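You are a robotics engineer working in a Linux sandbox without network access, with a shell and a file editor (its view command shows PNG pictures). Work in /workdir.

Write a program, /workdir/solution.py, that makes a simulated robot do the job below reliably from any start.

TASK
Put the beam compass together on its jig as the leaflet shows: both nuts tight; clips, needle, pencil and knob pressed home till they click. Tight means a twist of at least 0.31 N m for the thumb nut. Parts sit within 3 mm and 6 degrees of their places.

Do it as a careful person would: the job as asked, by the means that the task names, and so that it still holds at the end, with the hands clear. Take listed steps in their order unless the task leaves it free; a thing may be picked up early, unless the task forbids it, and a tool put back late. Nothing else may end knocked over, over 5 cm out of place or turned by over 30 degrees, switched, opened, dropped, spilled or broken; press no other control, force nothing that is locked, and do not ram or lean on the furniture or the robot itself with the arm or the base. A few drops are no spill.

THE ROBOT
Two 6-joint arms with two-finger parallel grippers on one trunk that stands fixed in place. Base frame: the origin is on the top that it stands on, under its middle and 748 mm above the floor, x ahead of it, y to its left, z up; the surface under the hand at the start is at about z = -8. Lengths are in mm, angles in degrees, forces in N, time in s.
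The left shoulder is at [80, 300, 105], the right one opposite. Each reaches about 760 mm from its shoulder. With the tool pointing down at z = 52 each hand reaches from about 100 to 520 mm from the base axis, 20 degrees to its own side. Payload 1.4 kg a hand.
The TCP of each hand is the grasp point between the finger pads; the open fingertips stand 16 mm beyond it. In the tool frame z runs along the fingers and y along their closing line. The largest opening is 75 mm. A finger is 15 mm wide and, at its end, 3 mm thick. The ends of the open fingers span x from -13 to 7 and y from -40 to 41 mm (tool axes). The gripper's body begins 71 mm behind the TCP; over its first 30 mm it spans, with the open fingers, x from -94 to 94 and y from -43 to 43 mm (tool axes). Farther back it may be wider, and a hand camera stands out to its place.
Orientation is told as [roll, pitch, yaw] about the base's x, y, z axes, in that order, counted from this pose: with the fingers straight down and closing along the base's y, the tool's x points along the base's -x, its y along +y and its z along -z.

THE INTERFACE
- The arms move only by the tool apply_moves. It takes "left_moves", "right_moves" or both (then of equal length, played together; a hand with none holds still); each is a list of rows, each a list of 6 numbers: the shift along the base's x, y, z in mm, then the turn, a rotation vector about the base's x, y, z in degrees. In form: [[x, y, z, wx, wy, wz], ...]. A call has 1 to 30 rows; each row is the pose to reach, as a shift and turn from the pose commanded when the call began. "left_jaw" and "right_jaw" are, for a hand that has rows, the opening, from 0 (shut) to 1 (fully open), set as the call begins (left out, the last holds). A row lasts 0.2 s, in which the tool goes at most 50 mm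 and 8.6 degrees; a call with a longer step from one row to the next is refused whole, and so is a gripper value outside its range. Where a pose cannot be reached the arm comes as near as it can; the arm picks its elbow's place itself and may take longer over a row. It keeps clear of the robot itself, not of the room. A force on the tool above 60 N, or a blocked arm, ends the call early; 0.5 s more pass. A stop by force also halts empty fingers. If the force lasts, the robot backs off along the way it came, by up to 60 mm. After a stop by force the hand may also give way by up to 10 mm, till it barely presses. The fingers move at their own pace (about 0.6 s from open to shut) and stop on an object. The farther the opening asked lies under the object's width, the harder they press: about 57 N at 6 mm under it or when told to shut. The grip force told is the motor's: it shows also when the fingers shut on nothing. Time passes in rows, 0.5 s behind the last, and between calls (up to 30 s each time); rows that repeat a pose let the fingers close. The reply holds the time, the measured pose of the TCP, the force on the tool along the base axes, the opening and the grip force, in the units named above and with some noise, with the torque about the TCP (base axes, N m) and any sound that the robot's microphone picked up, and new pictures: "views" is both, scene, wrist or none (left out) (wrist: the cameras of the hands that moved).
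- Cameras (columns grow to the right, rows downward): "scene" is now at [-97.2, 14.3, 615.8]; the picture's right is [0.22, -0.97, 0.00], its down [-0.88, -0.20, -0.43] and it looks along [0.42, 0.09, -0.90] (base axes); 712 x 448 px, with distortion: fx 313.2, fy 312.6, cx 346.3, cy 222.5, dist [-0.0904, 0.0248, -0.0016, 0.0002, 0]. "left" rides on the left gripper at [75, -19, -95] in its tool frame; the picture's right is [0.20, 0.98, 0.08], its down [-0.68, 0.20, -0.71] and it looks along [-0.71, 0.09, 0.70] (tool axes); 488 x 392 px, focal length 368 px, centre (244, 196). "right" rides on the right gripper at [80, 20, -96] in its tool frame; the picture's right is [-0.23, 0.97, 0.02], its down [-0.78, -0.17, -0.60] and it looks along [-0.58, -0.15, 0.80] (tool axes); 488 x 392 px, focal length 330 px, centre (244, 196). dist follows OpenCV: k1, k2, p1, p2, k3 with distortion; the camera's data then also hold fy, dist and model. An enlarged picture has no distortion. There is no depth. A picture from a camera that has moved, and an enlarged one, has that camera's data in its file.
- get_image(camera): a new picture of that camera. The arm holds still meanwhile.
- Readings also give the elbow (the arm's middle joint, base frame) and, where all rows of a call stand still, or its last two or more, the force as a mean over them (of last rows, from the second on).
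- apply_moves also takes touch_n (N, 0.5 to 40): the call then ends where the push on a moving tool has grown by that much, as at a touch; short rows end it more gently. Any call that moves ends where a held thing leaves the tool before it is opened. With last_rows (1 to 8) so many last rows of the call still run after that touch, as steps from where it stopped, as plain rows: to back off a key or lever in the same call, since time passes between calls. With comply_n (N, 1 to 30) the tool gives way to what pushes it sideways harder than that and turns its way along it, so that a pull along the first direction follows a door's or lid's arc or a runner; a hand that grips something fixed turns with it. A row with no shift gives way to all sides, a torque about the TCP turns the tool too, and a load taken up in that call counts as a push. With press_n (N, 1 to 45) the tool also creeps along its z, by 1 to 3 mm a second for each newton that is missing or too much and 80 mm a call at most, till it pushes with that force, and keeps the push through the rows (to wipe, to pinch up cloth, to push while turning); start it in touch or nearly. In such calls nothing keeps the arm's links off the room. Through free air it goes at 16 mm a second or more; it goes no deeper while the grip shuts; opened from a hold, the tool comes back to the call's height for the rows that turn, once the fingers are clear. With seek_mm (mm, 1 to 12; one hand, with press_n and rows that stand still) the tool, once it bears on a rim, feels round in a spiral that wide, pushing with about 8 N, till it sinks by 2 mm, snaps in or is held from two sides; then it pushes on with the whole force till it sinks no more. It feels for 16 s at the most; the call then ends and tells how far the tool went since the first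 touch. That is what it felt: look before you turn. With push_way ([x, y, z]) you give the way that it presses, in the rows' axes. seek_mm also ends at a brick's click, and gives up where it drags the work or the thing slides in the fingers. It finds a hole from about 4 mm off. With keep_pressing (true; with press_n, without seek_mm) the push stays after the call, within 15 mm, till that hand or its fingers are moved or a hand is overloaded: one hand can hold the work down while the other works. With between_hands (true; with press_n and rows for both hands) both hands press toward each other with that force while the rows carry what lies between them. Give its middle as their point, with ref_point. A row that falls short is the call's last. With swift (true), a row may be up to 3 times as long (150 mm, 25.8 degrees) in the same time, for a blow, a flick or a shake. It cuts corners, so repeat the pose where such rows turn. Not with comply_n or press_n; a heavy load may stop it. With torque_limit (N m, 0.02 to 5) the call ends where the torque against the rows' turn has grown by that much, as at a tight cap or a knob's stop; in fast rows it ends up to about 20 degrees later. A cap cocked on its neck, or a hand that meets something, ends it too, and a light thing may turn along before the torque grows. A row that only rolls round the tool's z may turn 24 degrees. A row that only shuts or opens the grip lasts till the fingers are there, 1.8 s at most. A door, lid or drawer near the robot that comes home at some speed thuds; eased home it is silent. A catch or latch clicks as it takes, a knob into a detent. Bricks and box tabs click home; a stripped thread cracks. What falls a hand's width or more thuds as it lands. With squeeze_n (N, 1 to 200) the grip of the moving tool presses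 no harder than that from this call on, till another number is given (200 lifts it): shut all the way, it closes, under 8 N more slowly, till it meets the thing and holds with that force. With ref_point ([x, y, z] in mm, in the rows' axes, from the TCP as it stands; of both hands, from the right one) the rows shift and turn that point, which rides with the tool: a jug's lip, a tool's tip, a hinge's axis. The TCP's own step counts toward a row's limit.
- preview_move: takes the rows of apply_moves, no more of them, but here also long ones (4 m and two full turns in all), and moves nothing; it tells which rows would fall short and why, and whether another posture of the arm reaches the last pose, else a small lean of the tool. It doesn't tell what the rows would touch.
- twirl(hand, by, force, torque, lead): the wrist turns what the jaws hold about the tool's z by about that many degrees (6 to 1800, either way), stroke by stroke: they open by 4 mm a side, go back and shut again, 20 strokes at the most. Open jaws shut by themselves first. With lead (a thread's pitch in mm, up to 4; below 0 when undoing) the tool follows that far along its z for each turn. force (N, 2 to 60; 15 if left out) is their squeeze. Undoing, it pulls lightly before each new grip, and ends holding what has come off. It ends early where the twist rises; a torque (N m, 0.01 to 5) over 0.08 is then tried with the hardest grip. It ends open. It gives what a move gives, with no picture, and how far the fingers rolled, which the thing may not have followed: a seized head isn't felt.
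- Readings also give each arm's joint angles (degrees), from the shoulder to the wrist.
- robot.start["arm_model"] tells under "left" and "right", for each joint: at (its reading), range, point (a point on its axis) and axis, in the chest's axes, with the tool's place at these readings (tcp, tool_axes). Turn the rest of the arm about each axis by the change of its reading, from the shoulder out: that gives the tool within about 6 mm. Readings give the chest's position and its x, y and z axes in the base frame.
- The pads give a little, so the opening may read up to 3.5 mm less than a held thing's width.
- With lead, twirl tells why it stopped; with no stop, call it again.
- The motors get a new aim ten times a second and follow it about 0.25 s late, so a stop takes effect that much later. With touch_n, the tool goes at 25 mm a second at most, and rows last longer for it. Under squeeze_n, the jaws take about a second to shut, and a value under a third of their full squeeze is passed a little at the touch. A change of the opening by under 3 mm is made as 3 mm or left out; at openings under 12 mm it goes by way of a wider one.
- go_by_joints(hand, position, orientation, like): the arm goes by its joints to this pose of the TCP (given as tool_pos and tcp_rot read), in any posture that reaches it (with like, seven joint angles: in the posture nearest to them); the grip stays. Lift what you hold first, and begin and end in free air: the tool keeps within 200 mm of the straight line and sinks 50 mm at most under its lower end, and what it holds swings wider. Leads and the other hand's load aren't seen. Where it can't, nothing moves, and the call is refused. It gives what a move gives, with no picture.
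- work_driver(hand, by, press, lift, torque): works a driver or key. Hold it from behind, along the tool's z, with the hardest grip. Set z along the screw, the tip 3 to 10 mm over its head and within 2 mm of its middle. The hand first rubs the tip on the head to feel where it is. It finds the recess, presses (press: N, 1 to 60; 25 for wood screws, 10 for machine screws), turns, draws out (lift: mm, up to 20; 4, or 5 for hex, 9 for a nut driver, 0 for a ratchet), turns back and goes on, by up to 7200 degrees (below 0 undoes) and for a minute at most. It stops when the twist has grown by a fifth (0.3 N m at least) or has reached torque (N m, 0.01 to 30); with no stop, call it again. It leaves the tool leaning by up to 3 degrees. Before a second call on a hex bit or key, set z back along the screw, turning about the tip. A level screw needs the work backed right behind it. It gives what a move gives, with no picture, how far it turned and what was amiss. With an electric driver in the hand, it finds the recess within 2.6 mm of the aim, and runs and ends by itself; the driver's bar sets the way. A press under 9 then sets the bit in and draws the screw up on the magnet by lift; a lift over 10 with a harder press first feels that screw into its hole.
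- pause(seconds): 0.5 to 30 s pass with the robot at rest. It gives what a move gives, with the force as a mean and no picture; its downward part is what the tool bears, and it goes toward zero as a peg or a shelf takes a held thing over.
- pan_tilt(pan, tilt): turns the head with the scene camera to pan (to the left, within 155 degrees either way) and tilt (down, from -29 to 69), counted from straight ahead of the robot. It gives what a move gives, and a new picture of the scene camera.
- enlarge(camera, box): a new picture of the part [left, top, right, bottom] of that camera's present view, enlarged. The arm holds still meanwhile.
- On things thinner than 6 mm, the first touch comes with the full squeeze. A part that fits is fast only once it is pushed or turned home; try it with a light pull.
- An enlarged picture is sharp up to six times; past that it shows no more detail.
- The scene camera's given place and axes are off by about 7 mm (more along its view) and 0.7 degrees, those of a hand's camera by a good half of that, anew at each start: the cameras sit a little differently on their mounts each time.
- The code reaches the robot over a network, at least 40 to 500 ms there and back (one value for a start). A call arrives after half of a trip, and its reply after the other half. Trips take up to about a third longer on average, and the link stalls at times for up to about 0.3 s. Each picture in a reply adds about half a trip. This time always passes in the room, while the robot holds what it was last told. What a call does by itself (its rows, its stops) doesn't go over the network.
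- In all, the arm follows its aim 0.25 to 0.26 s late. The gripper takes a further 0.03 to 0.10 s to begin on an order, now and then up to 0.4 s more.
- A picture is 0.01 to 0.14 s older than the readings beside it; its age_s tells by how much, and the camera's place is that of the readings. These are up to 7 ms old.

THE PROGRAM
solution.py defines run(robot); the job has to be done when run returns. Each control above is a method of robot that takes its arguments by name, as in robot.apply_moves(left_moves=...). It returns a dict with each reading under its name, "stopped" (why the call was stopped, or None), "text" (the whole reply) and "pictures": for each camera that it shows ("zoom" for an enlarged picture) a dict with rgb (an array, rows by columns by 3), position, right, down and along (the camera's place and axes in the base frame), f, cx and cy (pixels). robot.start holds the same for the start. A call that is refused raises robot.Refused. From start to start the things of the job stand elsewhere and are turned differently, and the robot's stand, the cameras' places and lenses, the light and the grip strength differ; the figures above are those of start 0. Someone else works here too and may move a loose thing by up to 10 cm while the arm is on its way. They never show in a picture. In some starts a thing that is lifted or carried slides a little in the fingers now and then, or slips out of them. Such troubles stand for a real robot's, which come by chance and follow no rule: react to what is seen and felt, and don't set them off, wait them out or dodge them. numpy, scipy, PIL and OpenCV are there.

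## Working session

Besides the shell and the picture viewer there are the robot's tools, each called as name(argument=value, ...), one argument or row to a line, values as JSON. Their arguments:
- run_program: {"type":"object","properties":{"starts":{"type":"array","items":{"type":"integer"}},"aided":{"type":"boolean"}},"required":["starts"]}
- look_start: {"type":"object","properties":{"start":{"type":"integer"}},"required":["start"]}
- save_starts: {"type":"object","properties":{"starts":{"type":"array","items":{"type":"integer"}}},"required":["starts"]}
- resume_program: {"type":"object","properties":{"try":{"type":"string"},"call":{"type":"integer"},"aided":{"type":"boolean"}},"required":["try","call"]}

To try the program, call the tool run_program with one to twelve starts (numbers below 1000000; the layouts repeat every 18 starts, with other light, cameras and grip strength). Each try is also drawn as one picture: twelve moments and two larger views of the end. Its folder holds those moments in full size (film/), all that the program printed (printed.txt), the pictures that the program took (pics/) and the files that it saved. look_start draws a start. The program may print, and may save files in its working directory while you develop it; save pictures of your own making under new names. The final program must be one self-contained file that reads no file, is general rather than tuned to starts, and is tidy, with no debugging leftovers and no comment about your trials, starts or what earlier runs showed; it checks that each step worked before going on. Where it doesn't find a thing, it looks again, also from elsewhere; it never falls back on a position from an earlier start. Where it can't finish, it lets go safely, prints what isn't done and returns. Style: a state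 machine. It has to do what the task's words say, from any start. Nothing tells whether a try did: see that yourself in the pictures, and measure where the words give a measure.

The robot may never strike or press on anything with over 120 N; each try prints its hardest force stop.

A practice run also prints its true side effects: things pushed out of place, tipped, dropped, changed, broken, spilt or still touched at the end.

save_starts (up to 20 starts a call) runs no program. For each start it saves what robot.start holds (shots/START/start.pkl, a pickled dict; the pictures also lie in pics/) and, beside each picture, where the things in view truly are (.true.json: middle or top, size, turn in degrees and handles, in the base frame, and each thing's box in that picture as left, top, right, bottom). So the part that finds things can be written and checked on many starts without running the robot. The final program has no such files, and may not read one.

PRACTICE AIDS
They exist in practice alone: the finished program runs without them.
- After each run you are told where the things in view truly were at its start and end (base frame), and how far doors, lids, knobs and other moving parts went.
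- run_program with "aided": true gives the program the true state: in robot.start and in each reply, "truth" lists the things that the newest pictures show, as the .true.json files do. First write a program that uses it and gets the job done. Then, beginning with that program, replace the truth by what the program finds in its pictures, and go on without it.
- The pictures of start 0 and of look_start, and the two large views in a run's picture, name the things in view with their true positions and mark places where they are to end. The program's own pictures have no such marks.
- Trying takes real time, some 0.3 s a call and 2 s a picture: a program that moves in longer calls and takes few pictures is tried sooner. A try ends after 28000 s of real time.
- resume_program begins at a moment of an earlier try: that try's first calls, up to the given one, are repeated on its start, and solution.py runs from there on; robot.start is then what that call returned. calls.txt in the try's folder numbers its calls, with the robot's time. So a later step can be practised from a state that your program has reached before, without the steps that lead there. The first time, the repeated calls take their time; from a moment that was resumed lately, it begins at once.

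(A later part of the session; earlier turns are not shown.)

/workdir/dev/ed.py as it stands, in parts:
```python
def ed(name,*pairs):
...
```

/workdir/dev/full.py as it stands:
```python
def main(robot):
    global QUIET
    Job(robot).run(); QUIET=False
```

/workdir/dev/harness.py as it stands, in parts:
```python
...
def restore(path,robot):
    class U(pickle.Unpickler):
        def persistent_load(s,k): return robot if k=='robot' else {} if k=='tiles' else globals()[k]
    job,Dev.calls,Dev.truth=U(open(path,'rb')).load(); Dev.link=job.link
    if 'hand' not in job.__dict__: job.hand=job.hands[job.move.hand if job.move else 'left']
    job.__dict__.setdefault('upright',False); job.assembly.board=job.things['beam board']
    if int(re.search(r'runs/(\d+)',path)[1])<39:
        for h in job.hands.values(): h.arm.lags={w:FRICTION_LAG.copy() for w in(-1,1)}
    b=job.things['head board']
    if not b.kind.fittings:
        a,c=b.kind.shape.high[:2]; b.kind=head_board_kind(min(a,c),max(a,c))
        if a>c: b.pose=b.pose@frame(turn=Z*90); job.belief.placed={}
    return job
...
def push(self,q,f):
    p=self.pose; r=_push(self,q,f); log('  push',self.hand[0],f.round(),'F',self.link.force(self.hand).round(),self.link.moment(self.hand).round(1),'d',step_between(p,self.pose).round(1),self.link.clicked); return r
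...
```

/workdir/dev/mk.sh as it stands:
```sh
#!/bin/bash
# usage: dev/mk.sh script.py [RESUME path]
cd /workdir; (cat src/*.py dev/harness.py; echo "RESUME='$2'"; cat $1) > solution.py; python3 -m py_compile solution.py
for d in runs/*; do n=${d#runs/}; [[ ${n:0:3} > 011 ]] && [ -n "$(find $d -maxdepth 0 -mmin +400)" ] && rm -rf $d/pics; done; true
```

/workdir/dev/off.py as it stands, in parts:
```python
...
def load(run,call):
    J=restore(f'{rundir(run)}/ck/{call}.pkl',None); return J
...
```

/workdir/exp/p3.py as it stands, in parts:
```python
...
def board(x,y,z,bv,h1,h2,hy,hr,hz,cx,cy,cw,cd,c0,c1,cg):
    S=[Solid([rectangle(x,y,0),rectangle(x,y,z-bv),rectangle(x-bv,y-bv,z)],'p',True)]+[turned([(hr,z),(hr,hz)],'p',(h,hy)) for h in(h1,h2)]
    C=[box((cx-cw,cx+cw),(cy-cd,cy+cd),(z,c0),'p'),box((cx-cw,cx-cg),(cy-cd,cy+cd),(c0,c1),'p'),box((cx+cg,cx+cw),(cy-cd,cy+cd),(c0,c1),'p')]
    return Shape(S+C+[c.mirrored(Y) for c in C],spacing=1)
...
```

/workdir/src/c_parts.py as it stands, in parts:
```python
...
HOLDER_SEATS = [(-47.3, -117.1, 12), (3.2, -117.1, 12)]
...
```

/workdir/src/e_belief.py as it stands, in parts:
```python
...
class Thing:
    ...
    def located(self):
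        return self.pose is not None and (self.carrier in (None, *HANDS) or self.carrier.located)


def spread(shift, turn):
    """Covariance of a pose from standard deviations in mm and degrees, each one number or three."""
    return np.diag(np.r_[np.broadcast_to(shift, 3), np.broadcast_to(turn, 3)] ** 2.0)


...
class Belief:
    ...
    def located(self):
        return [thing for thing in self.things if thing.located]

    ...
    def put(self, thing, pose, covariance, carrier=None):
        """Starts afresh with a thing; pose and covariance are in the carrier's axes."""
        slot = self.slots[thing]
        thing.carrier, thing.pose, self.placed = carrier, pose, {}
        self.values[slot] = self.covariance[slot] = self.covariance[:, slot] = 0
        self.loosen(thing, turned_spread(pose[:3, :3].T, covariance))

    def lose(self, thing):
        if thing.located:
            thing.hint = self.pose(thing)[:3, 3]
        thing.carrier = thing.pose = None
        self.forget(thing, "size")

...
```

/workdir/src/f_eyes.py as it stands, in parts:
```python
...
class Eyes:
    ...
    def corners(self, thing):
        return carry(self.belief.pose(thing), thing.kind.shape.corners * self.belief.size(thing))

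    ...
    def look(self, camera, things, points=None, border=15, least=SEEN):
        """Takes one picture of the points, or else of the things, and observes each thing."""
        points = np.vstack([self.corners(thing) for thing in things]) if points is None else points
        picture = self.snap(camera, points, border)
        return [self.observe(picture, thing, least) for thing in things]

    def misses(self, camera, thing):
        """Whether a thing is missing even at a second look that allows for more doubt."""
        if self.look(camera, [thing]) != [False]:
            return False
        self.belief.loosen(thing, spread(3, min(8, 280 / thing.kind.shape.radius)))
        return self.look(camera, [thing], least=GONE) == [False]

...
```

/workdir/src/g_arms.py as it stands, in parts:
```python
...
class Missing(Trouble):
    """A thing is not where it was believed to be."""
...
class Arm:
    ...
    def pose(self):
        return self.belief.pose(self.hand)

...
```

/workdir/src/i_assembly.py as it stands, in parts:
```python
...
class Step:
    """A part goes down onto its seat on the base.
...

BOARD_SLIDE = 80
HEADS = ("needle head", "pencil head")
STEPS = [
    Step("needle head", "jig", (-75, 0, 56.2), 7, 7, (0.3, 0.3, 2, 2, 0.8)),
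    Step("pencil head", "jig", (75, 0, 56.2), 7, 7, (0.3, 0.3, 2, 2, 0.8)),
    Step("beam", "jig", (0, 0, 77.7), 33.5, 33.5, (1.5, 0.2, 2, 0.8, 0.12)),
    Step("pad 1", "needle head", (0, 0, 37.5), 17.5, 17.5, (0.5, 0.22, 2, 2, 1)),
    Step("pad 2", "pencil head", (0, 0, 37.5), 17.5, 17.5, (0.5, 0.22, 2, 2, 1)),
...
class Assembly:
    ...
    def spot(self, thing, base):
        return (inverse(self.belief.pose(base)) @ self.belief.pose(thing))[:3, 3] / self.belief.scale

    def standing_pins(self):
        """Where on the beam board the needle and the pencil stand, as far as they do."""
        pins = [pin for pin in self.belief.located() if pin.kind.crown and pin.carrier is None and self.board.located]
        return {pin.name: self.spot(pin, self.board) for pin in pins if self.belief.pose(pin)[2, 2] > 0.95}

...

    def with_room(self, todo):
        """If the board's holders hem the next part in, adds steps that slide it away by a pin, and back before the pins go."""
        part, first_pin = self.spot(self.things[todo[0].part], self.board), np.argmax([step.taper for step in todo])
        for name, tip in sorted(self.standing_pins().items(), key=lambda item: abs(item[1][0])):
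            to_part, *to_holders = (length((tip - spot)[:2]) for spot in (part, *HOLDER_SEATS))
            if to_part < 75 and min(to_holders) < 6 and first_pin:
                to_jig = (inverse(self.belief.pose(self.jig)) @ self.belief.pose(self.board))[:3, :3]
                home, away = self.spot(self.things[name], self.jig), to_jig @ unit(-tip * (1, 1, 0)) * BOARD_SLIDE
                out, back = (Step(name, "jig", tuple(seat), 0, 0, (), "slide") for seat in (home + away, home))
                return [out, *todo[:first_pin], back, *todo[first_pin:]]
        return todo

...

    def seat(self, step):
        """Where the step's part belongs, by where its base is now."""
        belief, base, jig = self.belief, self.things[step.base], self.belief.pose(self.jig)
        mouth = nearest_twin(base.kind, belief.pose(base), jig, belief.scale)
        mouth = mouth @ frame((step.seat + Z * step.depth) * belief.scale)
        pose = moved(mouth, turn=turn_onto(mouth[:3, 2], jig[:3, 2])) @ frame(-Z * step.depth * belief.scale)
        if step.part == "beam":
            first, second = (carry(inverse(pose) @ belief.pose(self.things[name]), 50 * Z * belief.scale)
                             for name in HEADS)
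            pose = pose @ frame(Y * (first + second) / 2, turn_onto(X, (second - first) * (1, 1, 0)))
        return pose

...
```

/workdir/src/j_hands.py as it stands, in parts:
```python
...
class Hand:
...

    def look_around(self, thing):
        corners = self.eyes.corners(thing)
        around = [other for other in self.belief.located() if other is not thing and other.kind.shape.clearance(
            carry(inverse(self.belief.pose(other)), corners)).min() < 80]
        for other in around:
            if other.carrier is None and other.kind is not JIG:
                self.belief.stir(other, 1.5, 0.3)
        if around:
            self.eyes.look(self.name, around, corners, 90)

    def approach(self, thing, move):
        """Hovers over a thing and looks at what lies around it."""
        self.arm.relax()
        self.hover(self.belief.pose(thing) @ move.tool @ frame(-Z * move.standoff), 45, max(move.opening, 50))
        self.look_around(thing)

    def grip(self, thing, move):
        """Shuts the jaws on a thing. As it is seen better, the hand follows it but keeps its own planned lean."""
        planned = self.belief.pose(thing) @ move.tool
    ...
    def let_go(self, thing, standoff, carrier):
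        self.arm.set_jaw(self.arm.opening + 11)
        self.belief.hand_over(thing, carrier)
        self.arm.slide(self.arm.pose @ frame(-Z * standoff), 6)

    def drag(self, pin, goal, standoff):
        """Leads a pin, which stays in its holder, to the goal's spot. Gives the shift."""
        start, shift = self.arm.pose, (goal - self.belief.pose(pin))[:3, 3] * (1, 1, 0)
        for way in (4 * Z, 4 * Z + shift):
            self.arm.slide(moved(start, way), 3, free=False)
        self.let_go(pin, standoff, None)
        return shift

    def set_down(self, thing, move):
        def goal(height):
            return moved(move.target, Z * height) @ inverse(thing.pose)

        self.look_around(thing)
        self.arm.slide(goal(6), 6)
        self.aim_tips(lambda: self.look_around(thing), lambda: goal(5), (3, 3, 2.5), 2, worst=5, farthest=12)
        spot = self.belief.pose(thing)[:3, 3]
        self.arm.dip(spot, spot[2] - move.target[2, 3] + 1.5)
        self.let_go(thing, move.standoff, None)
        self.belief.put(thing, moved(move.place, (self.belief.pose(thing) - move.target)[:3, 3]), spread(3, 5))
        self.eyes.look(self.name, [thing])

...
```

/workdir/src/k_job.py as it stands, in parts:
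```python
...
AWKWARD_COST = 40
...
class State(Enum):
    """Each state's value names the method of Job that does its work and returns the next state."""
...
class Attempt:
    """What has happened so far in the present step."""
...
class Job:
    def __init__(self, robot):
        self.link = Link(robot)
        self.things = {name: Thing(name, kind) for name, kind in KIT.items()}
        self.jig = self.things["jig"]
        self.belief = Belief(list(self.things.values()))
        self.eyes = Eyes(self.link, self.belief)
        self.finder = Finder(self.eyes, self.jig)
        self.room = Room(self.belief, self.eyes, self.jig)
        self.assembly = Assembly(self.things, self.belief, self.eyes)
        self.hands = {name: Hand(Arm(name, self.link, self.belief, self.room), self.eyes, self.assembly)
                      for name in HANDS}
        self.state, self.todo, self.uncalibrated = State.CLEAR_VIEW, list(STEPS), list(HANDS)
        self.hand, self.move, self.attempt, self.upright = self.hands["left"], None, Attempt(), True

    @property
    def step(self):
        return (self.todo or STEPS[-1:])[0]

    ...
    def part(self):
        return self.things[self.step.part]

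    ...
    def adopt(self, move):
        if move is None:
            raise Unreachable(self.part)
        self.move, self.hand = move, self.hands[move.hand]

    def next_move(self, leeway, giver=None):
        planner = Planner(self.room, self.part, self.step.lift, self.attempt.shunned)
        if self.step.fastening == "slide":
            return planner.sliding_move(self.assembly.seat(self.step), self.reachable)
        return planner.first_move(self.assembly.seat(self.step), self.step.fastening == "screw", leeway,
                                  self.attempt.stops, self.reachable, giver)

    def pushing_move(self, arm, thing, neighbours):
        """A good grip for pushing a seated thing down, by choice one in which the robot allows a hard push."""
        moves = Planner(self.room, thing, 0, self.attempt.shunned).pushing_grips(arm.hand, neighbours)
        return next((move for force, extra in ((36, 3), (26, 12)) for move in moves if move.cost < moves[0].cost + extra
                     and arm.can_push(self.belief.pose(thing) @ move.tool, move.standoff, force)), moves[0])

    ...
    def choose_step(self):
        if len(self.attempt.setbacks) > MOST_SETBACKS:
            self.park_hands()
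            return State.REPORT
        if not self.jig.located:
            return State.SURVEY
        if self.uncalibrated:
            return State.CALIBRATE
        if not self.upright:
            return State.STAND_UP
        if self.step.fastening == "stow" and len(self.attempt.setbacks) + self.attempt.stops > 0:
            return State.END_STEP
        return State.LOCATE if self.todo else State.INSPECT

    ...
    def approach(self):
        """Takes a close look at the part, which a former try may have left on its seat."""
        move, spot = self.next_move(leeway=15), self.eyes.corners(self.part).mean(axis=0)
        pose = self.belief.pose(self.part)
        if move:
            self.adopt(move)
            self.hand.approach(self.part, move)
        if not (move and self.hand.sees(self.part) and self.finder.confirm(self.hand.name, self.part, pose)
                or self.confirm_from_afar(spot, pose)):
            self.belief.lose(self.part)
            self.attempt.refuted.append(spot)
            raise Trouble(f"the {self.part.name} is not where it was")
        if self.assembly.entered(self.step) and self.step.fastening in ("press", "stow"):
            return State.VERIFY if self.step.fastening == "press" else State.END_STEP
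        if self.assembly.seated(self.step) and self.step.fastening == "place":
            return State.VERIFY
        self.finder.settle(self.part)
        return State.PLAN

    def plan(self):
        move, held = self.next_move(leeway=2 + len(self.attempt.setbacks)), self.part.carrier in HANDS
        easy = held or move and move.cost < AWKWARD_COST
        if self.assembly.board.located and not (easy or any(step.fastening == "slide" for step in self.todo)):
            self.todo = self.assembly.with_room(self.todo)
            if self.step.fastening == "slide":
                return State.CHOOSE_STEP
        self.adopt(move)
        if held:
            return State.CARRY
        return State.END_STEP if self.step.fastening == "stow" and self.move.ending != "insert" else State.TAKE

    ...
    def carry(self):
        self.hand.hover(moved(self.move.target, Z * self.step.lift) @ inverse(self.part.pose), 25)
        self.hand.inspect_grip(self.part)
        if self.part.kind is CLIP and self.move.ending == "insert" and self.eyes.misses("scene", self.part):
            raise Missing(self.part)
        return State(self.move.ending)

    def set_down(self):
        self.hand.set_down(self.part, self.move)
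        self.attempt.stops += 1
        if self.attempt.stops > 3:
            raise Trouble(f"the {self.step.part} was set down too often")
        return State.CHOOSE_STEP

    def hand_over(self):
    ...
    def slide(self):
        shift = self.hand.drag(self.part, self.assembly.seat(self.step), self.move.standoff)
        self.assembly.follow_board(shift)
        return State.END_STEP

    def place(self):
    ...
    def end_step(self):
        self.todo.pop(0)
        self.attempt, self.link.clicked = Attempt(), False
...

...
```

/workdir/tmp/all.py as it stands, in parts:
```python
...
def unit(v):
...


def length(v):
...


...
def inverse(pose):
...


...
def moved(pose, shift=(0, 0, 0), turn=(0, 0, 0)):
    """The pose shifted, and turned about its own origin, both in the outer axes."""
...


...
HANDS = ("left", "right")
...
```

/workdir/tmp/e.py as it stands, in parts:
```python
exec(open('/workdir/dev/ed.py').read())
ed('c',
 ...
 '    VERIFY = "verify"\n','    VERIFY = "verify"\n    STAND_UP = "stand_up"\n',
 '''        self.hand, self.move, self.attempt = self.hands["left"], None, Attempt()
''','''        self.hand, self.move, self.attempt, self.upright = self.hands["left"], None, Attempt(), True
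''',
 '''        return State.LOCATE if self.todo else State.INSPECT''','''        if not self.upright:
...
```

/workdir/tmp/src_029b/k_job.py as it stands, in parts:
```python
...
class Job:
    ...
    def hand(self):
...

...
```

```bash
cd /workdir && cat src/f_eyes.py
```

```text
# --------------------------------------------------------------------------- looking

CELL = 200
CELLS = [np.array([x, y, 0.0]) for x in (200, 400, 600) for y in range(-500, 701, CELL)]
BEYOND_DOUBT, SURE, FOUND, SEEN, GONE = 0.76, 0.66, 0.58, 0.5, 0.4


def camera_pose(data):
    left, _, right = np.linalg.svd(np.c_[data["right"], data["down"], data["along"]])
    return frame(data["position"], left @ right)


def white_of(rgb):
    """The camera's colour cast, from the greyish pixels of a picture."""
    pixels, white = np.float32(rgb[::4, ::4]), np.ones(3, np.float32)
    for limit in (0.1, 0.05, 0.04):
        _, saturation, brightness = hue_saturation_brightness(pixels / white)
        grey = pixels[(saturation < limit) & (brightness > 65) & (brightness < 235)]
        if len(grey) > 200:
            white = np.median(grey / grey.mean(axis=1, keepdims=True), axis=0)
    return white


def cells_near(point):
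    return sorted(CELLS, key=lambda cell: length((cell - point)[:2]))


def distinct(guesses, kind, angle, most):
    """The best of (score, pose) that lie apart or differ by more than an angle."""
    kept = []
    for score, pose in sorted(guesses, key=lambda each: -each[0]):
        if all(length(carry(pose - other, kind.shape.middle)) > 20
               or length(step_between(nearest_twin(kind, pose, other, 1), other)[3:]) > angle for _, other in kept):
            kept.append((score, pose))
        if len(kept) == most:
            break
    return kept


def best_span(values):
    """The run of values with the greatest sum."""
    sums = np.r_[0, np.cumsum(values)]
    end = max(np.argmax(sums - np.minimum.accumulate(sums)), 1)
    return slice(np.argmin(sums[:end]), end)


class Eyes:
    """Takes pictures, finds things in them and tells the belief."""

    def __init__(self, link, belief):
        self.link, self.belief = link, belief
        self.lens = dict(link.reading["pictures"])
        self.white = {camera: white_of(data["rgb"]) for camera, data in self.lens.items()}
        self.mount = {hand: inverse(link.tool(hand)) @ camera_pose(self.lens[hand]) for hand in HANDS}
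        self.mount["scene"] = camera_pose(self.lens["scene"])

    def turn_head(self, point):
        offset = point - self.mount["scene"][:3, 3]
        pan, tilt = np.degrees([math.atan2(offset[1], offset[0]), math.atan2(-offset[2], length(offset[:2]))])
        self.lens["scene"] = self.link.call("pan_tilt", pan=float(pan), tilt=float(min(tilt, 66)))["pictures"]["scene"]
        self.mount["scene"] = camera_pose(self.lens["scene"])

    def balance(self, camera):
        self.white[camera] = white_of(self.link.call("get_image", camera=camera)["pictures"][camera]["rgb"])

    def pixels(self, camera, points):
        """Where points lie in a camera's plain picture, and its pixels per mm there."""
        lens = self.lens[camera]
        seen = carry(inverse(self.belief.camera(camera, self.mount[camera])[0]), np.atleast_2d(points))
        depth = np.maximum(seen[:, 2:], 30)
        flat = seen[:, :2] / depth
        (k1, k2), square = lens.get("dist", (0, 0))[:2], np.minimum(np.sum(flat ** 2, axis=1, keepdims=True), 2)
        return flat * (1 + k1 * square + k2 * square ** 2) * lens["f"] + (lens["cx"], lens["cy"]), lens["f"] / depth

    def snap(self, camera, points, border):
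        """An enlarged picture of the points, with a border of so many mm."""
        size = np.array(self.lens[camera]["rgb"].shape[1::-1])
        pixels, per_mm = self.pixels(camera, points)
        if camera == "scene" and np.any(np.abs(pixels - size / 2) + border * per_mm > size / 2):
            self.turn_head(np.atleast_2d(points).mean(axis=0))
            pixels, per_mm = self.pixels(camera, points)
        low, high = np.clip([(pixels - border * per_mm).min(axis=0), (pixels + border * per_mm).max(axis=0)], 0, size)
        half = size / 2 * np.clip(((high - low) / size).max(), 1 / 6, 1)
        middle = np.clip((low + high) / 2, half, size - half)
        reply = self.link.call("enlarge", camera=camera, box=[round(v) for v in np.r_[middle - half, middle + half]])
        return Picture(camera, reply["pictures"]["zoom"], self.white[camera], self.mount[camera])

    def viewer(self, picture):
        return self.belief.camera(picture.camera, picture.mount)

    def body(self, hand):
        """(shape, pose) of the pieces of an arm, the fingers first."""
        tool, frames = self.belief.pose(hand), self.belief.frames(hand, self.belief.links[hand])
        pieces = [(shape, tool @ frame(Y * side * self.link.opening(hand) / 2)) for side, shape in FINGERS.items()]
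        pieces += [(shape, frames[link]) for link, shape in ARM_BODY.items()]
        return pieces + [(CAMERA_BODY, tool @ self.mount[hand])]

    def screens(self, picture, thing, pose):
        """What may stand between the camera and a thing that has this pose before it."""
        eye, size = inverse(self.viewer(picture)[0]), self.belief.size(thing)
        bodies = [(other.kind.fittings or other.kind.shape, self.belief.pose(other), self.belief.size(other), 0.5)
                  for other in self.belief.located() if other is not thing]
        for hand in HANDS:
            own = hand == picture.camera
            bodies += [(shape, place, 1, (0.7 if own else 1.5) if k < 2 else 5)
                       for k, (shape, place) in enumerate(self.body(hand)[:2 if own else None])]
        target, screens = carry(pose, thing.kind.shape.middle) * size, []
        for shape, place, scale, grown in bodies:
            seen = eye @ place
            middle = carry(seen, shape.middle * scale)
            nearest = target * np.clip(middle @ target / (target @ target), 0, 1)
            if length(middle - nearest) < shape.radius * scale + thing.kind.shape.radius * size + 15:
                screens.append((shape, np.diag([1 / scale] * 3 + [1]) @ inverse(seen) @ np.diag([size] * 3 + [1]), grown))
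        return screens

    def corners(self, thing):
        return carry(self.belief.pose(thing), thing.kind.shape.corners * self.belief.size(thing))

    def sight(self, picture, thing, slack=(0.1, 0.05)):
        expected, slopes = self.belief.relative(self.viewer(picture), thing)
        doubt = self.belief.doubt(slopes) + turned_spread(expected[:3, :3], self.belief.freedom(thing, *slack))
        return track(picture, thing.kind.shape, expected, doubt, self.screens(picture, thing, expected))

    def observe(self, picture, thing, least=SEEN):
        """Looks for a thing near where it is believed to be. True if seen, False if missing, None if out of sight."""
        sighting, radius = self.sight(picture, thing), thing.kind.shape.radius
        if sighting is None or sighting.share * radius < 2.5:
            return None
        if sighting.score < SURE:
            slack = 3, min(6, 200 / radius)
            shifted = self.sight(picture, thing, slack)
            if shifted and shifted.score > max(sighting.score, SEEN) + 0.08 and shifted.share > min(0.35, 10 / radius):
                self.belief.stir(thing, *slack)
                if thing.kind is JIG and picture.camera in HANDS:
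                    self.belief.doubt_errors(picture.camera, 0.15)
                sighting = shifted
        if sighting.score < least:
            return False if sighting.share > 0.3 else None
        self.absorb(picture, thing, sighting)
        return True

    def absorb(self, picture, what, sighting):
        self.belief.absorb(lambda: self.belief.relative(self.viewer(picture), what),
                           sighting.pose, sighting.information, sighting.pull)

    def look(self, camera, things, points=None, border=15, least=SEEN):
        """Takes one picture of the points, or else of the things, and observes each thing."""
        points = np.vstack([self.corners(thing) for thing in things]) if points is None else points
        picture = self.snap(camera, points, border)
        return [self.observe(picture, thing, least) for thing in things]

    def misses(self, camera, thing):
        """Whether a thing is missing even at a second look that allows for more doubt."""
        if self.look(camera, [thing]) != [False]:
            return False
        self.belief.loosen(thing, spread(3, min(8, 280 / thing.kind.shape.radius)))
        return self.look(camera, [thing], least=GONE) == [False]

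    def look_at_fingers(self, hand):
        """Learns how a hand's camera sits on it, from the fingers in its picture."""
        opening = self.link.opening(hand)
        shape = Shape(finger_solids(opening, 1) + finger_solids(opening, -1), spacing=1)
        tips = [(0, side * opening / 2, z) for side in (-1, 1) for z in (-20, FINGERTIP)]
        picture = self.snap(hand, carry(self.belief.pose(hand), tips), 14)
        expected, slopes = self.belief.relative(self.viewer(picture), hand)
        sighting = track(picture, shape, expected, self.belief.doubt(slopes) + spread(0.1, 0.05), [])
        if sighting is None or sighting.edges < SEEN:
            return False
        self.absorb(picture, hand, sighting)
        return True


class Finder:
    """Searches pictures for things whose place is not known."""

    def __init__(self, eyes, jig):
        self.eyes, self.belief, self.jig, self.tiles = eyes, eyes.belief, jig, {}

    def claimed(self, picture, thing):
        """The areas of a picture that show the thing's look-alikes."""
        eye, areas = inverse(self.eyes.viewer(picture)[0]), []
        for other in self.belief.located():
            alike = thing.kind.grips and set(other.kind.shape.paints) & set(thing.kind.shape.paints)
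            if other is not thing and (alike or other.kind in (LEAFLET, JIG) or other.carrier):
                pose, size = eye @ self.belief.pose(other), self.belief.size(other) + 0.08 * (other.kind is LEAFLET)
                solids = [carry(pose, solid.corners * size) for solid in other.kind.shape.solids[other.kind is JIG:]]
                areas += [picture.project(corners) for corners in solids if corners[:, 2].min() > 30]
        return areas

    def grounded(self, picture, thing, pose):
        """The pose, slid along the line of sight onto the jig's base if it is seen against that."""
        if not (thing.kind.grips and self.jig.located):
            return pose
        base, to_jig = JIG.shape.solids[0], inverse(self.belief.pose(self.jig))
        corners = carry(to_jig @ pose, thing.kind.shape.corners * self.belief.scale) / self.belief.scale
        sight = pose[:3, 3] - self.eyes.viewer(picture)[0][:3, 3]
        shift = sight / sight[2] * (base.corners[:, 2].max() - corners[:, 2].min())
        off_middle = corners.mean(axis=0) + to_jig[:3, :3] @ shift - base.middle
        return moved(pose, shift * self.belief.scale) if np.all(np.abs(off_middle[:2]) < base.half[:2]) else pose

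    def guesses(self, picture, thing, spot, rests, reach, heading=None):
        """(score, pose in the base frame) of clearly different ways in which a thing may lie near a spot."""
        kind, eye, claimed = thing.kind, self.eyes.viewer(picture)[0], self.claimed(picture, thing)
        unsure = kind.scaled and self.belief.covariance[0, 0] > 0.02 ** 2
        doubt, found = turned_spread(eye[:3, :3].T, spread((1, 1, 0.01), 0.001)), []
        pixels = reach * picture.focal / max(carry(inverse(eye), spot)[2], 100)
        for size in (0.95, 1, 1.05) if unsure else (self.belief.size(thing),):
            poses = [kind.resting(turn, yaw, spot, size) for turn, span in rests
                     for yaw in np.arange(0, span, np.clip(400 / kind.shape.radius, 3, 15))]
            poses = [inverse(eye) @ pose for pose in poses if heading is None or abs(pose[:3, 0] @ heading) > 0.99]
            poses = [frame(pose[:3, 3] / size, pose[:3, :3]) for pose in poses]
            found += [(score, eye @ frame(pose[:3, 3] * size, pose[:3, :3]))
                      for score, pose in search(picture, kind.crown or kind.shape, poses, doubt, pixels, (), claimed)]
        return distinct(found, kind, 25, 7)

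    def suppose(self, thing, pose):
        """Begins with a rough pose. A board lies on the same table as the jig, and the beam on one of its faces."""
        base = self.jig if self.jig.located and thing is not self.jig else None
        pose, doubt = inverse(self.belief.pose(base)) @ pose, spread((8, 8, 6), min(8, 280 / thing.kind.shape.radius))
        if thing.kind is BEAM:
            roll = math.degrees(math.atan2(pose[2, 1], pose[2, 2]))
            pose = pose @ frame(8 * Z, X * (90 * round(roll / 90) - roll)) @ frame(-8 * Z)
            doubt = turned_spread(pose[:3, :3], spread(8, (0.4, 2, 2)))
        elif not thing.kind.grips:
            pose[2, 3] *= base is None
            doubt = spread((8, 8, 0.3 if base else 6), (0.05, 0.05, 3))
        self.belief.put(thing, pose, doubt, base)
        self.belief.hand_over(thing, None)

    def test(self, picture, thing, pose):
        """The score and the fitted pose of a guess."""
        self.suppose(thing, pose)
        sighting, thing.pose = self.eyes.sight(picture, thing), None
        if sighting is None or sighting.share < 0.25:
            return 0, pose
        score = sighting.score - 0.3 * max(0.6 - sighting.share, 0) - 0.5 * max(0.35 - sighting.ends, 0)
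        if not thing.kind.grips:
            return score, pose
        eye = self.eyes.viewer(picture)[0]
        pose = eye @ frame(sighting.pose[:3, 3] * self.belief.size(thing), sighting.pose[:3, :3])
        others = [self.belief.pose(other) for other in self.belief.located() if other.kind is thing.kind]
        if any(length(carry(pose - other, thing.kind.shape.middle)) < 11 for other in others):
            return 0, pose
        corners = carry(inverse(self.belief.pose(self.jig)) @ pose, thing.kind.shape.corners * self.belief.scale)
        height, sight = corners[:, 2].min(), (pose - eye)[:3, 3]
        afloat = max(height - (24 if thing.kind.shape.radius > 50 else 14), 0)
        on_jig = JIG.shape.clearance(corners * (1, 1, 0) + 15 * Z).min() < 5
        return score - 0.03 * afloat * (not on_jig), moved(pose, sight / sight[2] * max(-height - 2, 0))

    def examine(self, camera, thing, pose):
        """Takes a close look at a guess, trying all ways of lying there. Gives the best score, pose and picture."""
        kind, corners = thing.kind, carry(pose, thing.kind.shape.corners * self.belief.size(thing))
        picture = self.eyes.snap(camera, corners, 30)
        spot = np.r_[carry(pose, kind.shape.middle)[:2], corners[:, 2].min()]
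        others = self.guesses(picture, thing, spot, kind.leanings(), 20, pose[:3, 0] if kind.shape.radius > 100 else None)
        tests = [self.test(picture, thing, start) for start in [pose] + [start for _, start in others]]
        order = np.argsort([-score - 0.04 * (k == 0) for k, (score, _) in enumerate(tests)])
        return *self.test(picture, thing, tests[order[0]][1]), picture

    def accept(self, thing, score, pose, picture):
        thing.pose = None
        if score > FOUND:
            self.suppose(thing, pose)
            self.eyes.observe(picture, thing)
        return score > FOUND

    def confirm(self, camera, thing, pose):
        """Sees a thing again near a pose, a small one on whatever face, or else forgets its place."""
        if thing.located and thing.kind.shape.radius > 50 and self.eyes.look(camera, [thing], border=30) == [True]:
            return True
        self.belief.lose(thing)
        return self.accept(thing, *self.examine(camera, thing, pose))

    def settle(self, thing):
        """Tells the belief that a thing rests on the board, jig or table that it all but touches."""
        belief, gaps = self.belief, {}
        for support in (each for each in belief.located() if each is self.jig or each.kind.fittings):
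            corners = carry(inverse(belief.pose(support)), self.eyes.corners(thing)) / belief.scale
            top = support.kind.shape.solids[0]
            over = np.all(np.abs(corners - top.middle)[:, :2] < top.half[:2], axis=1)
            floors = np.where(over, top.corners[:, 2].max(), 0 if support is self.jig else -np.inf)
            gaps[support] = (corners[:, 2] - floors).min()
        support, kind = min(gaps, key=gaps.get), thing.kind
        if -9 < gaps[support] < 4.5:
            pose = belief.relative(belief.place(support), thing)[0]
            ups = [(pose @ twin)[:3, :3] @ rotation(turn)[2] for twin in twins_of(kind, 1) for turn, _ in kind.rests]
            tilt = turn_onto(max(ups, key=lambda up: up[2]), Z)
            level = kind.flat and kind.stubby and length(tilt) < 11
            belief.absorb(lambda: belief.relative(belief.place(support), thing),
                          moved(pose, -Z * gaps[support], tilt * level), spread(2 * Z, 3 * level * (X + Y)))

    def trace_board(self, board):
        """Finds a plain board, whose size is not fixed, as the rectangle that holds the most of its colour."""
        picture = self.eyes.snap("scene", board.hint, 220)
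        eye, scale, best = inverse(self.eyes.viewer(picture)[0]), self.belief.scale, 1000
        wood = np.float32(likeness(hue_saturation_brightness(picture.blurred(1)), "pine", False)) - 0.55
        for thing in self.belief.located():
            area = cv2.convexHull(np.int32(picture.project(carry(eye, self.eyes.corners(thing)))))
            cv2.fillConvexPoly(wood, area, -0.05 if thing.kind.grips else -0.3)
        ticks = np.arange(-220, 221, 2)
        for yaw in range(90):
            pose = frame(board.hint, Z * yaw)
            grids = [np.stack(np.broadcast_arrays(ticks[:, None], ticks, z), axis=-1) for z in (0, 8)]
            flat = np.minimum(*(cv2.remap(wood, np.float32(picture.project(carry(eye @ pose, grid))), None,
                                          cv2.INTER_LINEAR, borderValue=-1) for grid in grids))
            ys = best_span(cv2.blur(flat, (1, 60)).max(axis=0))
            for _ in range(2):
                xs = best_span(flat[:, ys].sum(axis=1))
                ys = best_span(flat[xs].sum(axis=0))
            if flat[xs, ys].sum() > best:
                best, (across, along) = flat[xs, ys].sum(), np.array(flat[xs, ys].shape) / scale
                board.kind = head_board_kind(min(across, along), max(across, along))
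                self.suppose(board, pose @ frame((ticks[xs].mean(), ticks[ys].mean(), 0), Z * 90 * (across > along)))
        if board.located:
            self.eyes.observe(picture, board)

    def tile(self, camera, cell, radius):
        key = camera, *cell[:2], radius
        if key not in self.tiles:
            self.tiles[key] = self.eyes.snap(camera, cell, radius)
        return self.tiles[key]

    def candidates(self, camera, thing, cells):
        """The likeliest poses of a thing in some cells of the table."""
        kind, found = thing.kind, []
        floor = (self.belief.pose(self.jig)[2, 3] if self.jig.located else -5) + 6 * bool(kind.grips)
        for cell, rest in itertools.product(cells, kind.rests):
            picture = self.tile(camera, cell + Z * floor, 170 if kind.shape.radius < 100 else 280)
            found += [(score, self.grounded(picture, thing, pose))
                      for score, pose in self.guesses(picture, thing, cell + Z * floor, [rest], 0.7 * CELL)]
        return [pose for _, pose in distinct(found, kind, 10 if kind.shape.radius > 100 else 180, 5)]

    def find(self, camera, thing, cells, likely=(), refuted=()):
        """Tries the likely poses, then searches cells of the table, the first few first, doubting refuted spots."""
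        def examined(poses):
            for score, pose, picture in (self.examine(camera, thing, pose) for pose in poses):
                doubts = sum(length((carry(pose, thing.kind.shape.middle) - spot)[:2]) < 20 for spot in refuted)
                yield score - 0.12 * doubts, pose, picture

        results = [(0, None, None), *((score + 0.1, *rest) for score, *rest in examined(likely))]
        for some in filter(None, (cells[:4], cells[4:9], cells[9:])):
            if max(result[0] for result in results) > SURE:
                break
            for result in examined(self.candidates(camera, thing, some)):
                results.append(result)
                if result[0] > BEYOND_DOUBT:
                    break
        return self.accept(thing, *max(results, key=lambda result: result[0]))
```

```bash
cd /workdir && for f in runs/04[79]*/log.txt; do echo "$(dirname $f) beam: $(grep -cE 'see (left|right) beam board True' $f)/$(grep -cE 'see (left|right) beam board False' $f) head: $(grep -cE 'see (left|right) head board True' $f)/$(grep -cE 'see (left|right) head board False' $f) scene: $(grep -cE 'see scene (beam|head) board False' $f) jig: $(grep -cE 'see (left|right) jig False' $f) leaflet $(grep -E 'see scene leaflet' $f | head -1 | awk '{print $6,$7}') $(grep -cE 'see (left|right) leaflet True' $f)/$(grep -cE 'see (left|right) leaflet False' $f)"; done
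```

```text
runs/047_start162 beam: 34/0 head: 27/0 scene: 0 jig: 0 leaflet True [0.91 0/0
runs/047_start163 beam: 12/0 head: 12/0 scene: 0 jig: 0 leaflet True [0.77 4/0
runs/047_start167 beam: 21/0 head: 21/0 scene: 0 jig: 0 leaflet True [0.83 2/0
runs/047_start169 beam: 24/0 head: 15/0 scene: 0 jig: 0 leaflet True [0.87 5/0
runs/047_start171 beam: 16/0 head: 12/0 scene: 0 jig: 0 leaflet True [0.88 5/0
runs/047_start172 beam: 43/0 head: 12/0 scene: 0 jig: 0 leaflet True [0.87 0/0
runs/047_start174 beam: 24/0 head: 11/1 scene: 0 jig: 0 leaflet True [0.79 4/0
runs/047_start176 beam: 29/0 head: 11/0 scene: 0 jig: 0 leaflet True [0.83 3/0
runs/047_start177 beam: 20/0 head: 12/0 scene: 0 jig: 0 leaflet True [0.79 3/0
runs/047_start179 beam: 20/0 head: 12/0 scene: 0 jig: 0 leaflet True [0.93 2/0
runs/049_start182 beam: 12/0 head: 12/0 scene: 0 jig: 0 leaflet True [0.57 2/0
runs/049_start183 beam: 12/0 head: 12/0 scene: 0 jig: 0 leaflet True [0.74 2/0
runs/049_start184 beam: 14/0 head: 15/0 scene: 0 jig: 0 leaflet True [0.79 4/0
runs/049_start186 beam: 11/0 head: 13/0 scene: 0 jig: 0 leaflet True [0.88 6/0
runs/049_start188 beam: 9/0 head: 16/0 scene: 0 jig: 0 leaflet True [0.77 1/0
runs/049_start189 beam: 13/0 head: 11/0 scene: 0 jig: 0 leaflet True [0.88 2/0
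runs/049_start191 beam: 24/2 head: 10/0 scene: 2 jig: 0 leaflet True [0.90 2/0
runs/049_start193 beam: 17/0 head: 11/0 scene: 0 jig: 0 leaflet True [0.92 6/0
runs/049_start194 beam: 19/0 head: 12/0 scene: 0 jig: 0 leaflet True [0.84 2/0
runs/049_start196 beam: 12/0 head: 12/0 scene: 0 jig: 0 leaflet True [0.88 6/0
```

```bash
cd /workdir && cat dev/ed.py && python3 - <<'E'
exec(open('/workdir/dev/ed.py').read())
ed('i','BOARD_SLIDE = 80','BOARD_SLIDE = 32',
('    def with_room(self, todo):','    def seat(self, step):'),
'''    def riders(self):
        """The loose things on the beam board."""
        return [thing for thing in self.belief.located() if thing.kind.grips and thing.carrier is None
                and np.all(np.abs(self.spot(thing, self.board)[:2]) < self.board.kind.shape.solids[0].half[:2])]

    def slide_off(self, part):
        """If the board's holders stand close by a part, a step that slides the board away by a pin, short of the leaflet."""
        belief, leaflet = self.belief, self.things["leaflet"]
        for name, tip in sorted(self.standing_pins().items(), key=lambda item: abs(item[1][0])):
            to_part, *to_holders = (length((tip - spot)[:2]) for spot in (self.spot(part, self.board), *HOLDER_SEATS))
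            if to_part < 75 and min(to_holders) < 6:
                room = carry(inverse(belief.pose(leaflet)), self.eyes.corners(self.board))[:, 2].min()
                goal = carry(belief.pose(self.board), (tip - unit(tip * (1, 1, 0)) * min(BOARD_SLIDE, room)) * belief.scale)
                return Step(name, "jig", tuple(carry(inverse(belief.pose(self.jig)), goal) / belief.scale), 0, 0, (), "slide")
        return None

    def way(self, step):
        """The level shift that takes the step's part over its seat."""
        return (self.seat(step) - self.belief.pose(self.things[step.part]))[:3, 3] * (1, 1, 0)

    def follow_board(self, shift):
        """Moves the board and its riders by so much in the belief, and looks for it there. True if it is."""
        belief, riders = self.belief, self.riders()
        for thing in riders:
            belief.put(thing, inverse(belief.pose(self.board)) @ belief.pose(thing), spread(2, 3), self.board)
        belief.put(self.board, moved(belief.pose(self.board), shift), spread((6, 4, 2), (0.3, 0.3, 3)))
        missing = self.eyes.misses("scene", self.board)
        for thing in riders:
            belief.hand_over(thing, None)
        for thing in (self.board, *riders) * missing:
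            belief.lose(thing)
        return not missing

''')
ed('e','    def lose(self, thing):','''    @contextlib.contextmanager
    def shifted(self, things, shift):
        """Supposes for a while that loose things stand so far from where they do."""
        for thing in things:
            thing.pose, self.placed = moved(thing.pose, shift), {}
        try:
            yield
        finally:
            for thing in things:
                thing.pose, self.placed = moved(thing.pose, -shift), {}

    def lose(self, thing):''')
ed('j',('    def drag(self, pin, goal, standoff):','    def set_down(self, thing, move):'),
'''    def drag(self, pin, shift, standoff):
        """Leads a pin, which stays in its holder, bit by bit along a shift or until it is held up. Gives the shift made."""
        start = self.arm.pose
        for way in np.linspace(0, shift, 6):
            self.arm.slide(moved(start, 4 * Z + way), 3, free=False)
            if length(way - (self.arm.pose - start)[:3, 3] * (1, 1, 0)) > 6:
                break
        self.arm.push(self.arm.motors, np.zeros(3))
        shift = (self.arm.pose - start)[:3, 3] * (1, 1, 0)
        self.let_go(pin, standoff, None)
        return shift

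''',
'''    def look_around(self, thing):
''','''    def look_around(self, thing):
        """Looks at a thing's neighbours, and gives those that are missing."""
''',
'''        if around:
            self.eyes.look(self.name, around, corners, 90)
''','''        verdicts = around and self.eyes.look(self.name, around, corners, 90)
        return [other for other, verdict in zip(around, verdicts) if verdict is False]
''',
'''45, max(move.opening, 50))
        self.look_around(thing)
''','''45, max(move.opening, 50))
        for other in self.look_around(thing):
            if other.kind.fittings and self.eyes.misses("scene", other):
                raise Missing(other)
''')
ed('k',('    def plan(self):','        self.adopt(move)\n        if held:'),
'''    def plan(self):
        leeway, held = 2 + len(self.attempt.setbacks), self.part.carrier in HANDS
        move = self.next_move(leeway)
        slide = None if held or self.board_slid else self.helpful_slide(move.cost if move else np.inf, leeway)
        if slide:
            self.todo, self.attempt, self.board_slid = [slide, *self.todo], Attempt(), True
            return State.CHOOSE_STEP
''',
'    def pushing_move(self, arm, thing, neighbours):','''    def helpful_slide(self, cost, leeway):
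        """A step that slides the beam board, if the part is awkward to take and would be much less so afterwards."""
        assembly = self.assembly
        slide = assembly.slide_off(self.part) if cost > AWKWARD_COST and not self.step.taper else None
        if slide is None:
            return None
        with self.belief.shifted([assembly.board, *assembly.riders()], assembly.way(slide)):
            move = self.next_move(leeway)
        return slide if move and move.cost < cost - 12 else None

    def pushing_move(self, arm, thing, neighbours):''',
'''        shift = self.hand.drag(self.part, self.assembly.seat(self.step), self.move.standoff)
        self.assembly.follow_board(shift)
        return State.END_STEP
''','''        shift = self.hand.drag(self.part, self.assembly.way(self.step), self.move.standoff)
        self.end_step()
        return State.CHOOSE_STEP if self.assembly.follow_board(shift) else State.SURVEY
''',
'''if self.step.fastening == "stow" and len(self.attempt.setbacks) + self.attempt.stops > 0:''',
'''if self.step not in STEPS and len(self.attempt.setbacks) + self.attempt.stops > (self.step.fastening == "slide"):''',
'''        self.hand, self.move, self.attempt, self.upright = self.hands["left"], None, Attempt(), True
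''','''        self.hand, self.move, self.attempt = self.hands["left"], None, Attempt()
        self.upright, self.board_slid = True, False
''')
E
sed -i "s/job.__dict__.setdefault('upright',False);/job.__dict__.setdefault('upright',False); job.__dict__.setdefault('board_slid',False);/" dev/harness.py
cat > exp/sl3.py <<'E'
exec(open('/workdir/dev/off.py').read())
r,c=sys.argv[1].split('@')
J=load(r,int(c)); J.todo=[s for s in J.todo if s.fastening!='slide']; J.reachable=lambda *a:True
for l in (2,):
    m=J.next_move(l); A=J.assembly; sl=A.slide_off(J.part)
    with J.belief.shifted([A.board,*A.riders()],A.way(sl)): m2=J.next_move(l)
    print(r,J.part.name,sl.part,A.way(sl).round(),[x and (x.hand,round(x.cost,1)) for x in (m,m2)],J.attempt.stops,len(J.attempt.shunned))
E
(python3 exp/sl3.py 049:191@741; python3 exp/sl3.py 046:149@914;  python3 exp/sl3.py 049:194@773) > tmp/o1.txt 2>&1 & (python3 exp/sl3.py 047:172@740; python3 exp/sl3.py 047:176@687) > tmp/o2.txt 2>&1; wait; cat tmp/o1.txt tmp/o2.txt
```

```text
def ed(name,*pairs):
    import glob
    p=glob.glob(f'/workdir/src/{name}_*.py')[0] if len(name)==1 else '/workdir/'+name; s=open(p).read()
    for a,b in zip(pairs[::2],pairs[1::2]):
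        if isinstance(a,tuple):
            i=s.index(a[0]); j=s.index(a[1],i) if a[1] else len(s); s=s[:i]+b+s[j:]
        else:
            assert a in s,(name,a); s=s.replace(a,b)
    open(p,'w').write(s)
049:191 clip 2 needle [ 28. -17.  -0.] [('left', np.float64(52.5)), ('left', np.float64(52.5))] 0 0
046:149 clip 2 needle [18. -6.  0.] [None, ('right', np.float64(19.3))] 0 0
049:194 clip 2 pencil [ 28. -11.   0.] [('right', np.float64(39.9)), ('right', np.float64(39.5))] 0 0
047:172 clip 1 pencil [29.  4.  0.] [('right', np.float64(51.4)), ('right', np.float64(52.4))] 0 2
047:176 clip 1 needle [30.  1.  0.] [('left', np.float64(53.6)), ('right', np.float64(46.0))] 0 0
```

```bash
cd /workdir && dev/mk.sh dev/full.py && cp -r src bak/src_052; df -h /workdir | tail -1
```

```text
/dev/vda        252G   29G   53G  36% /
```

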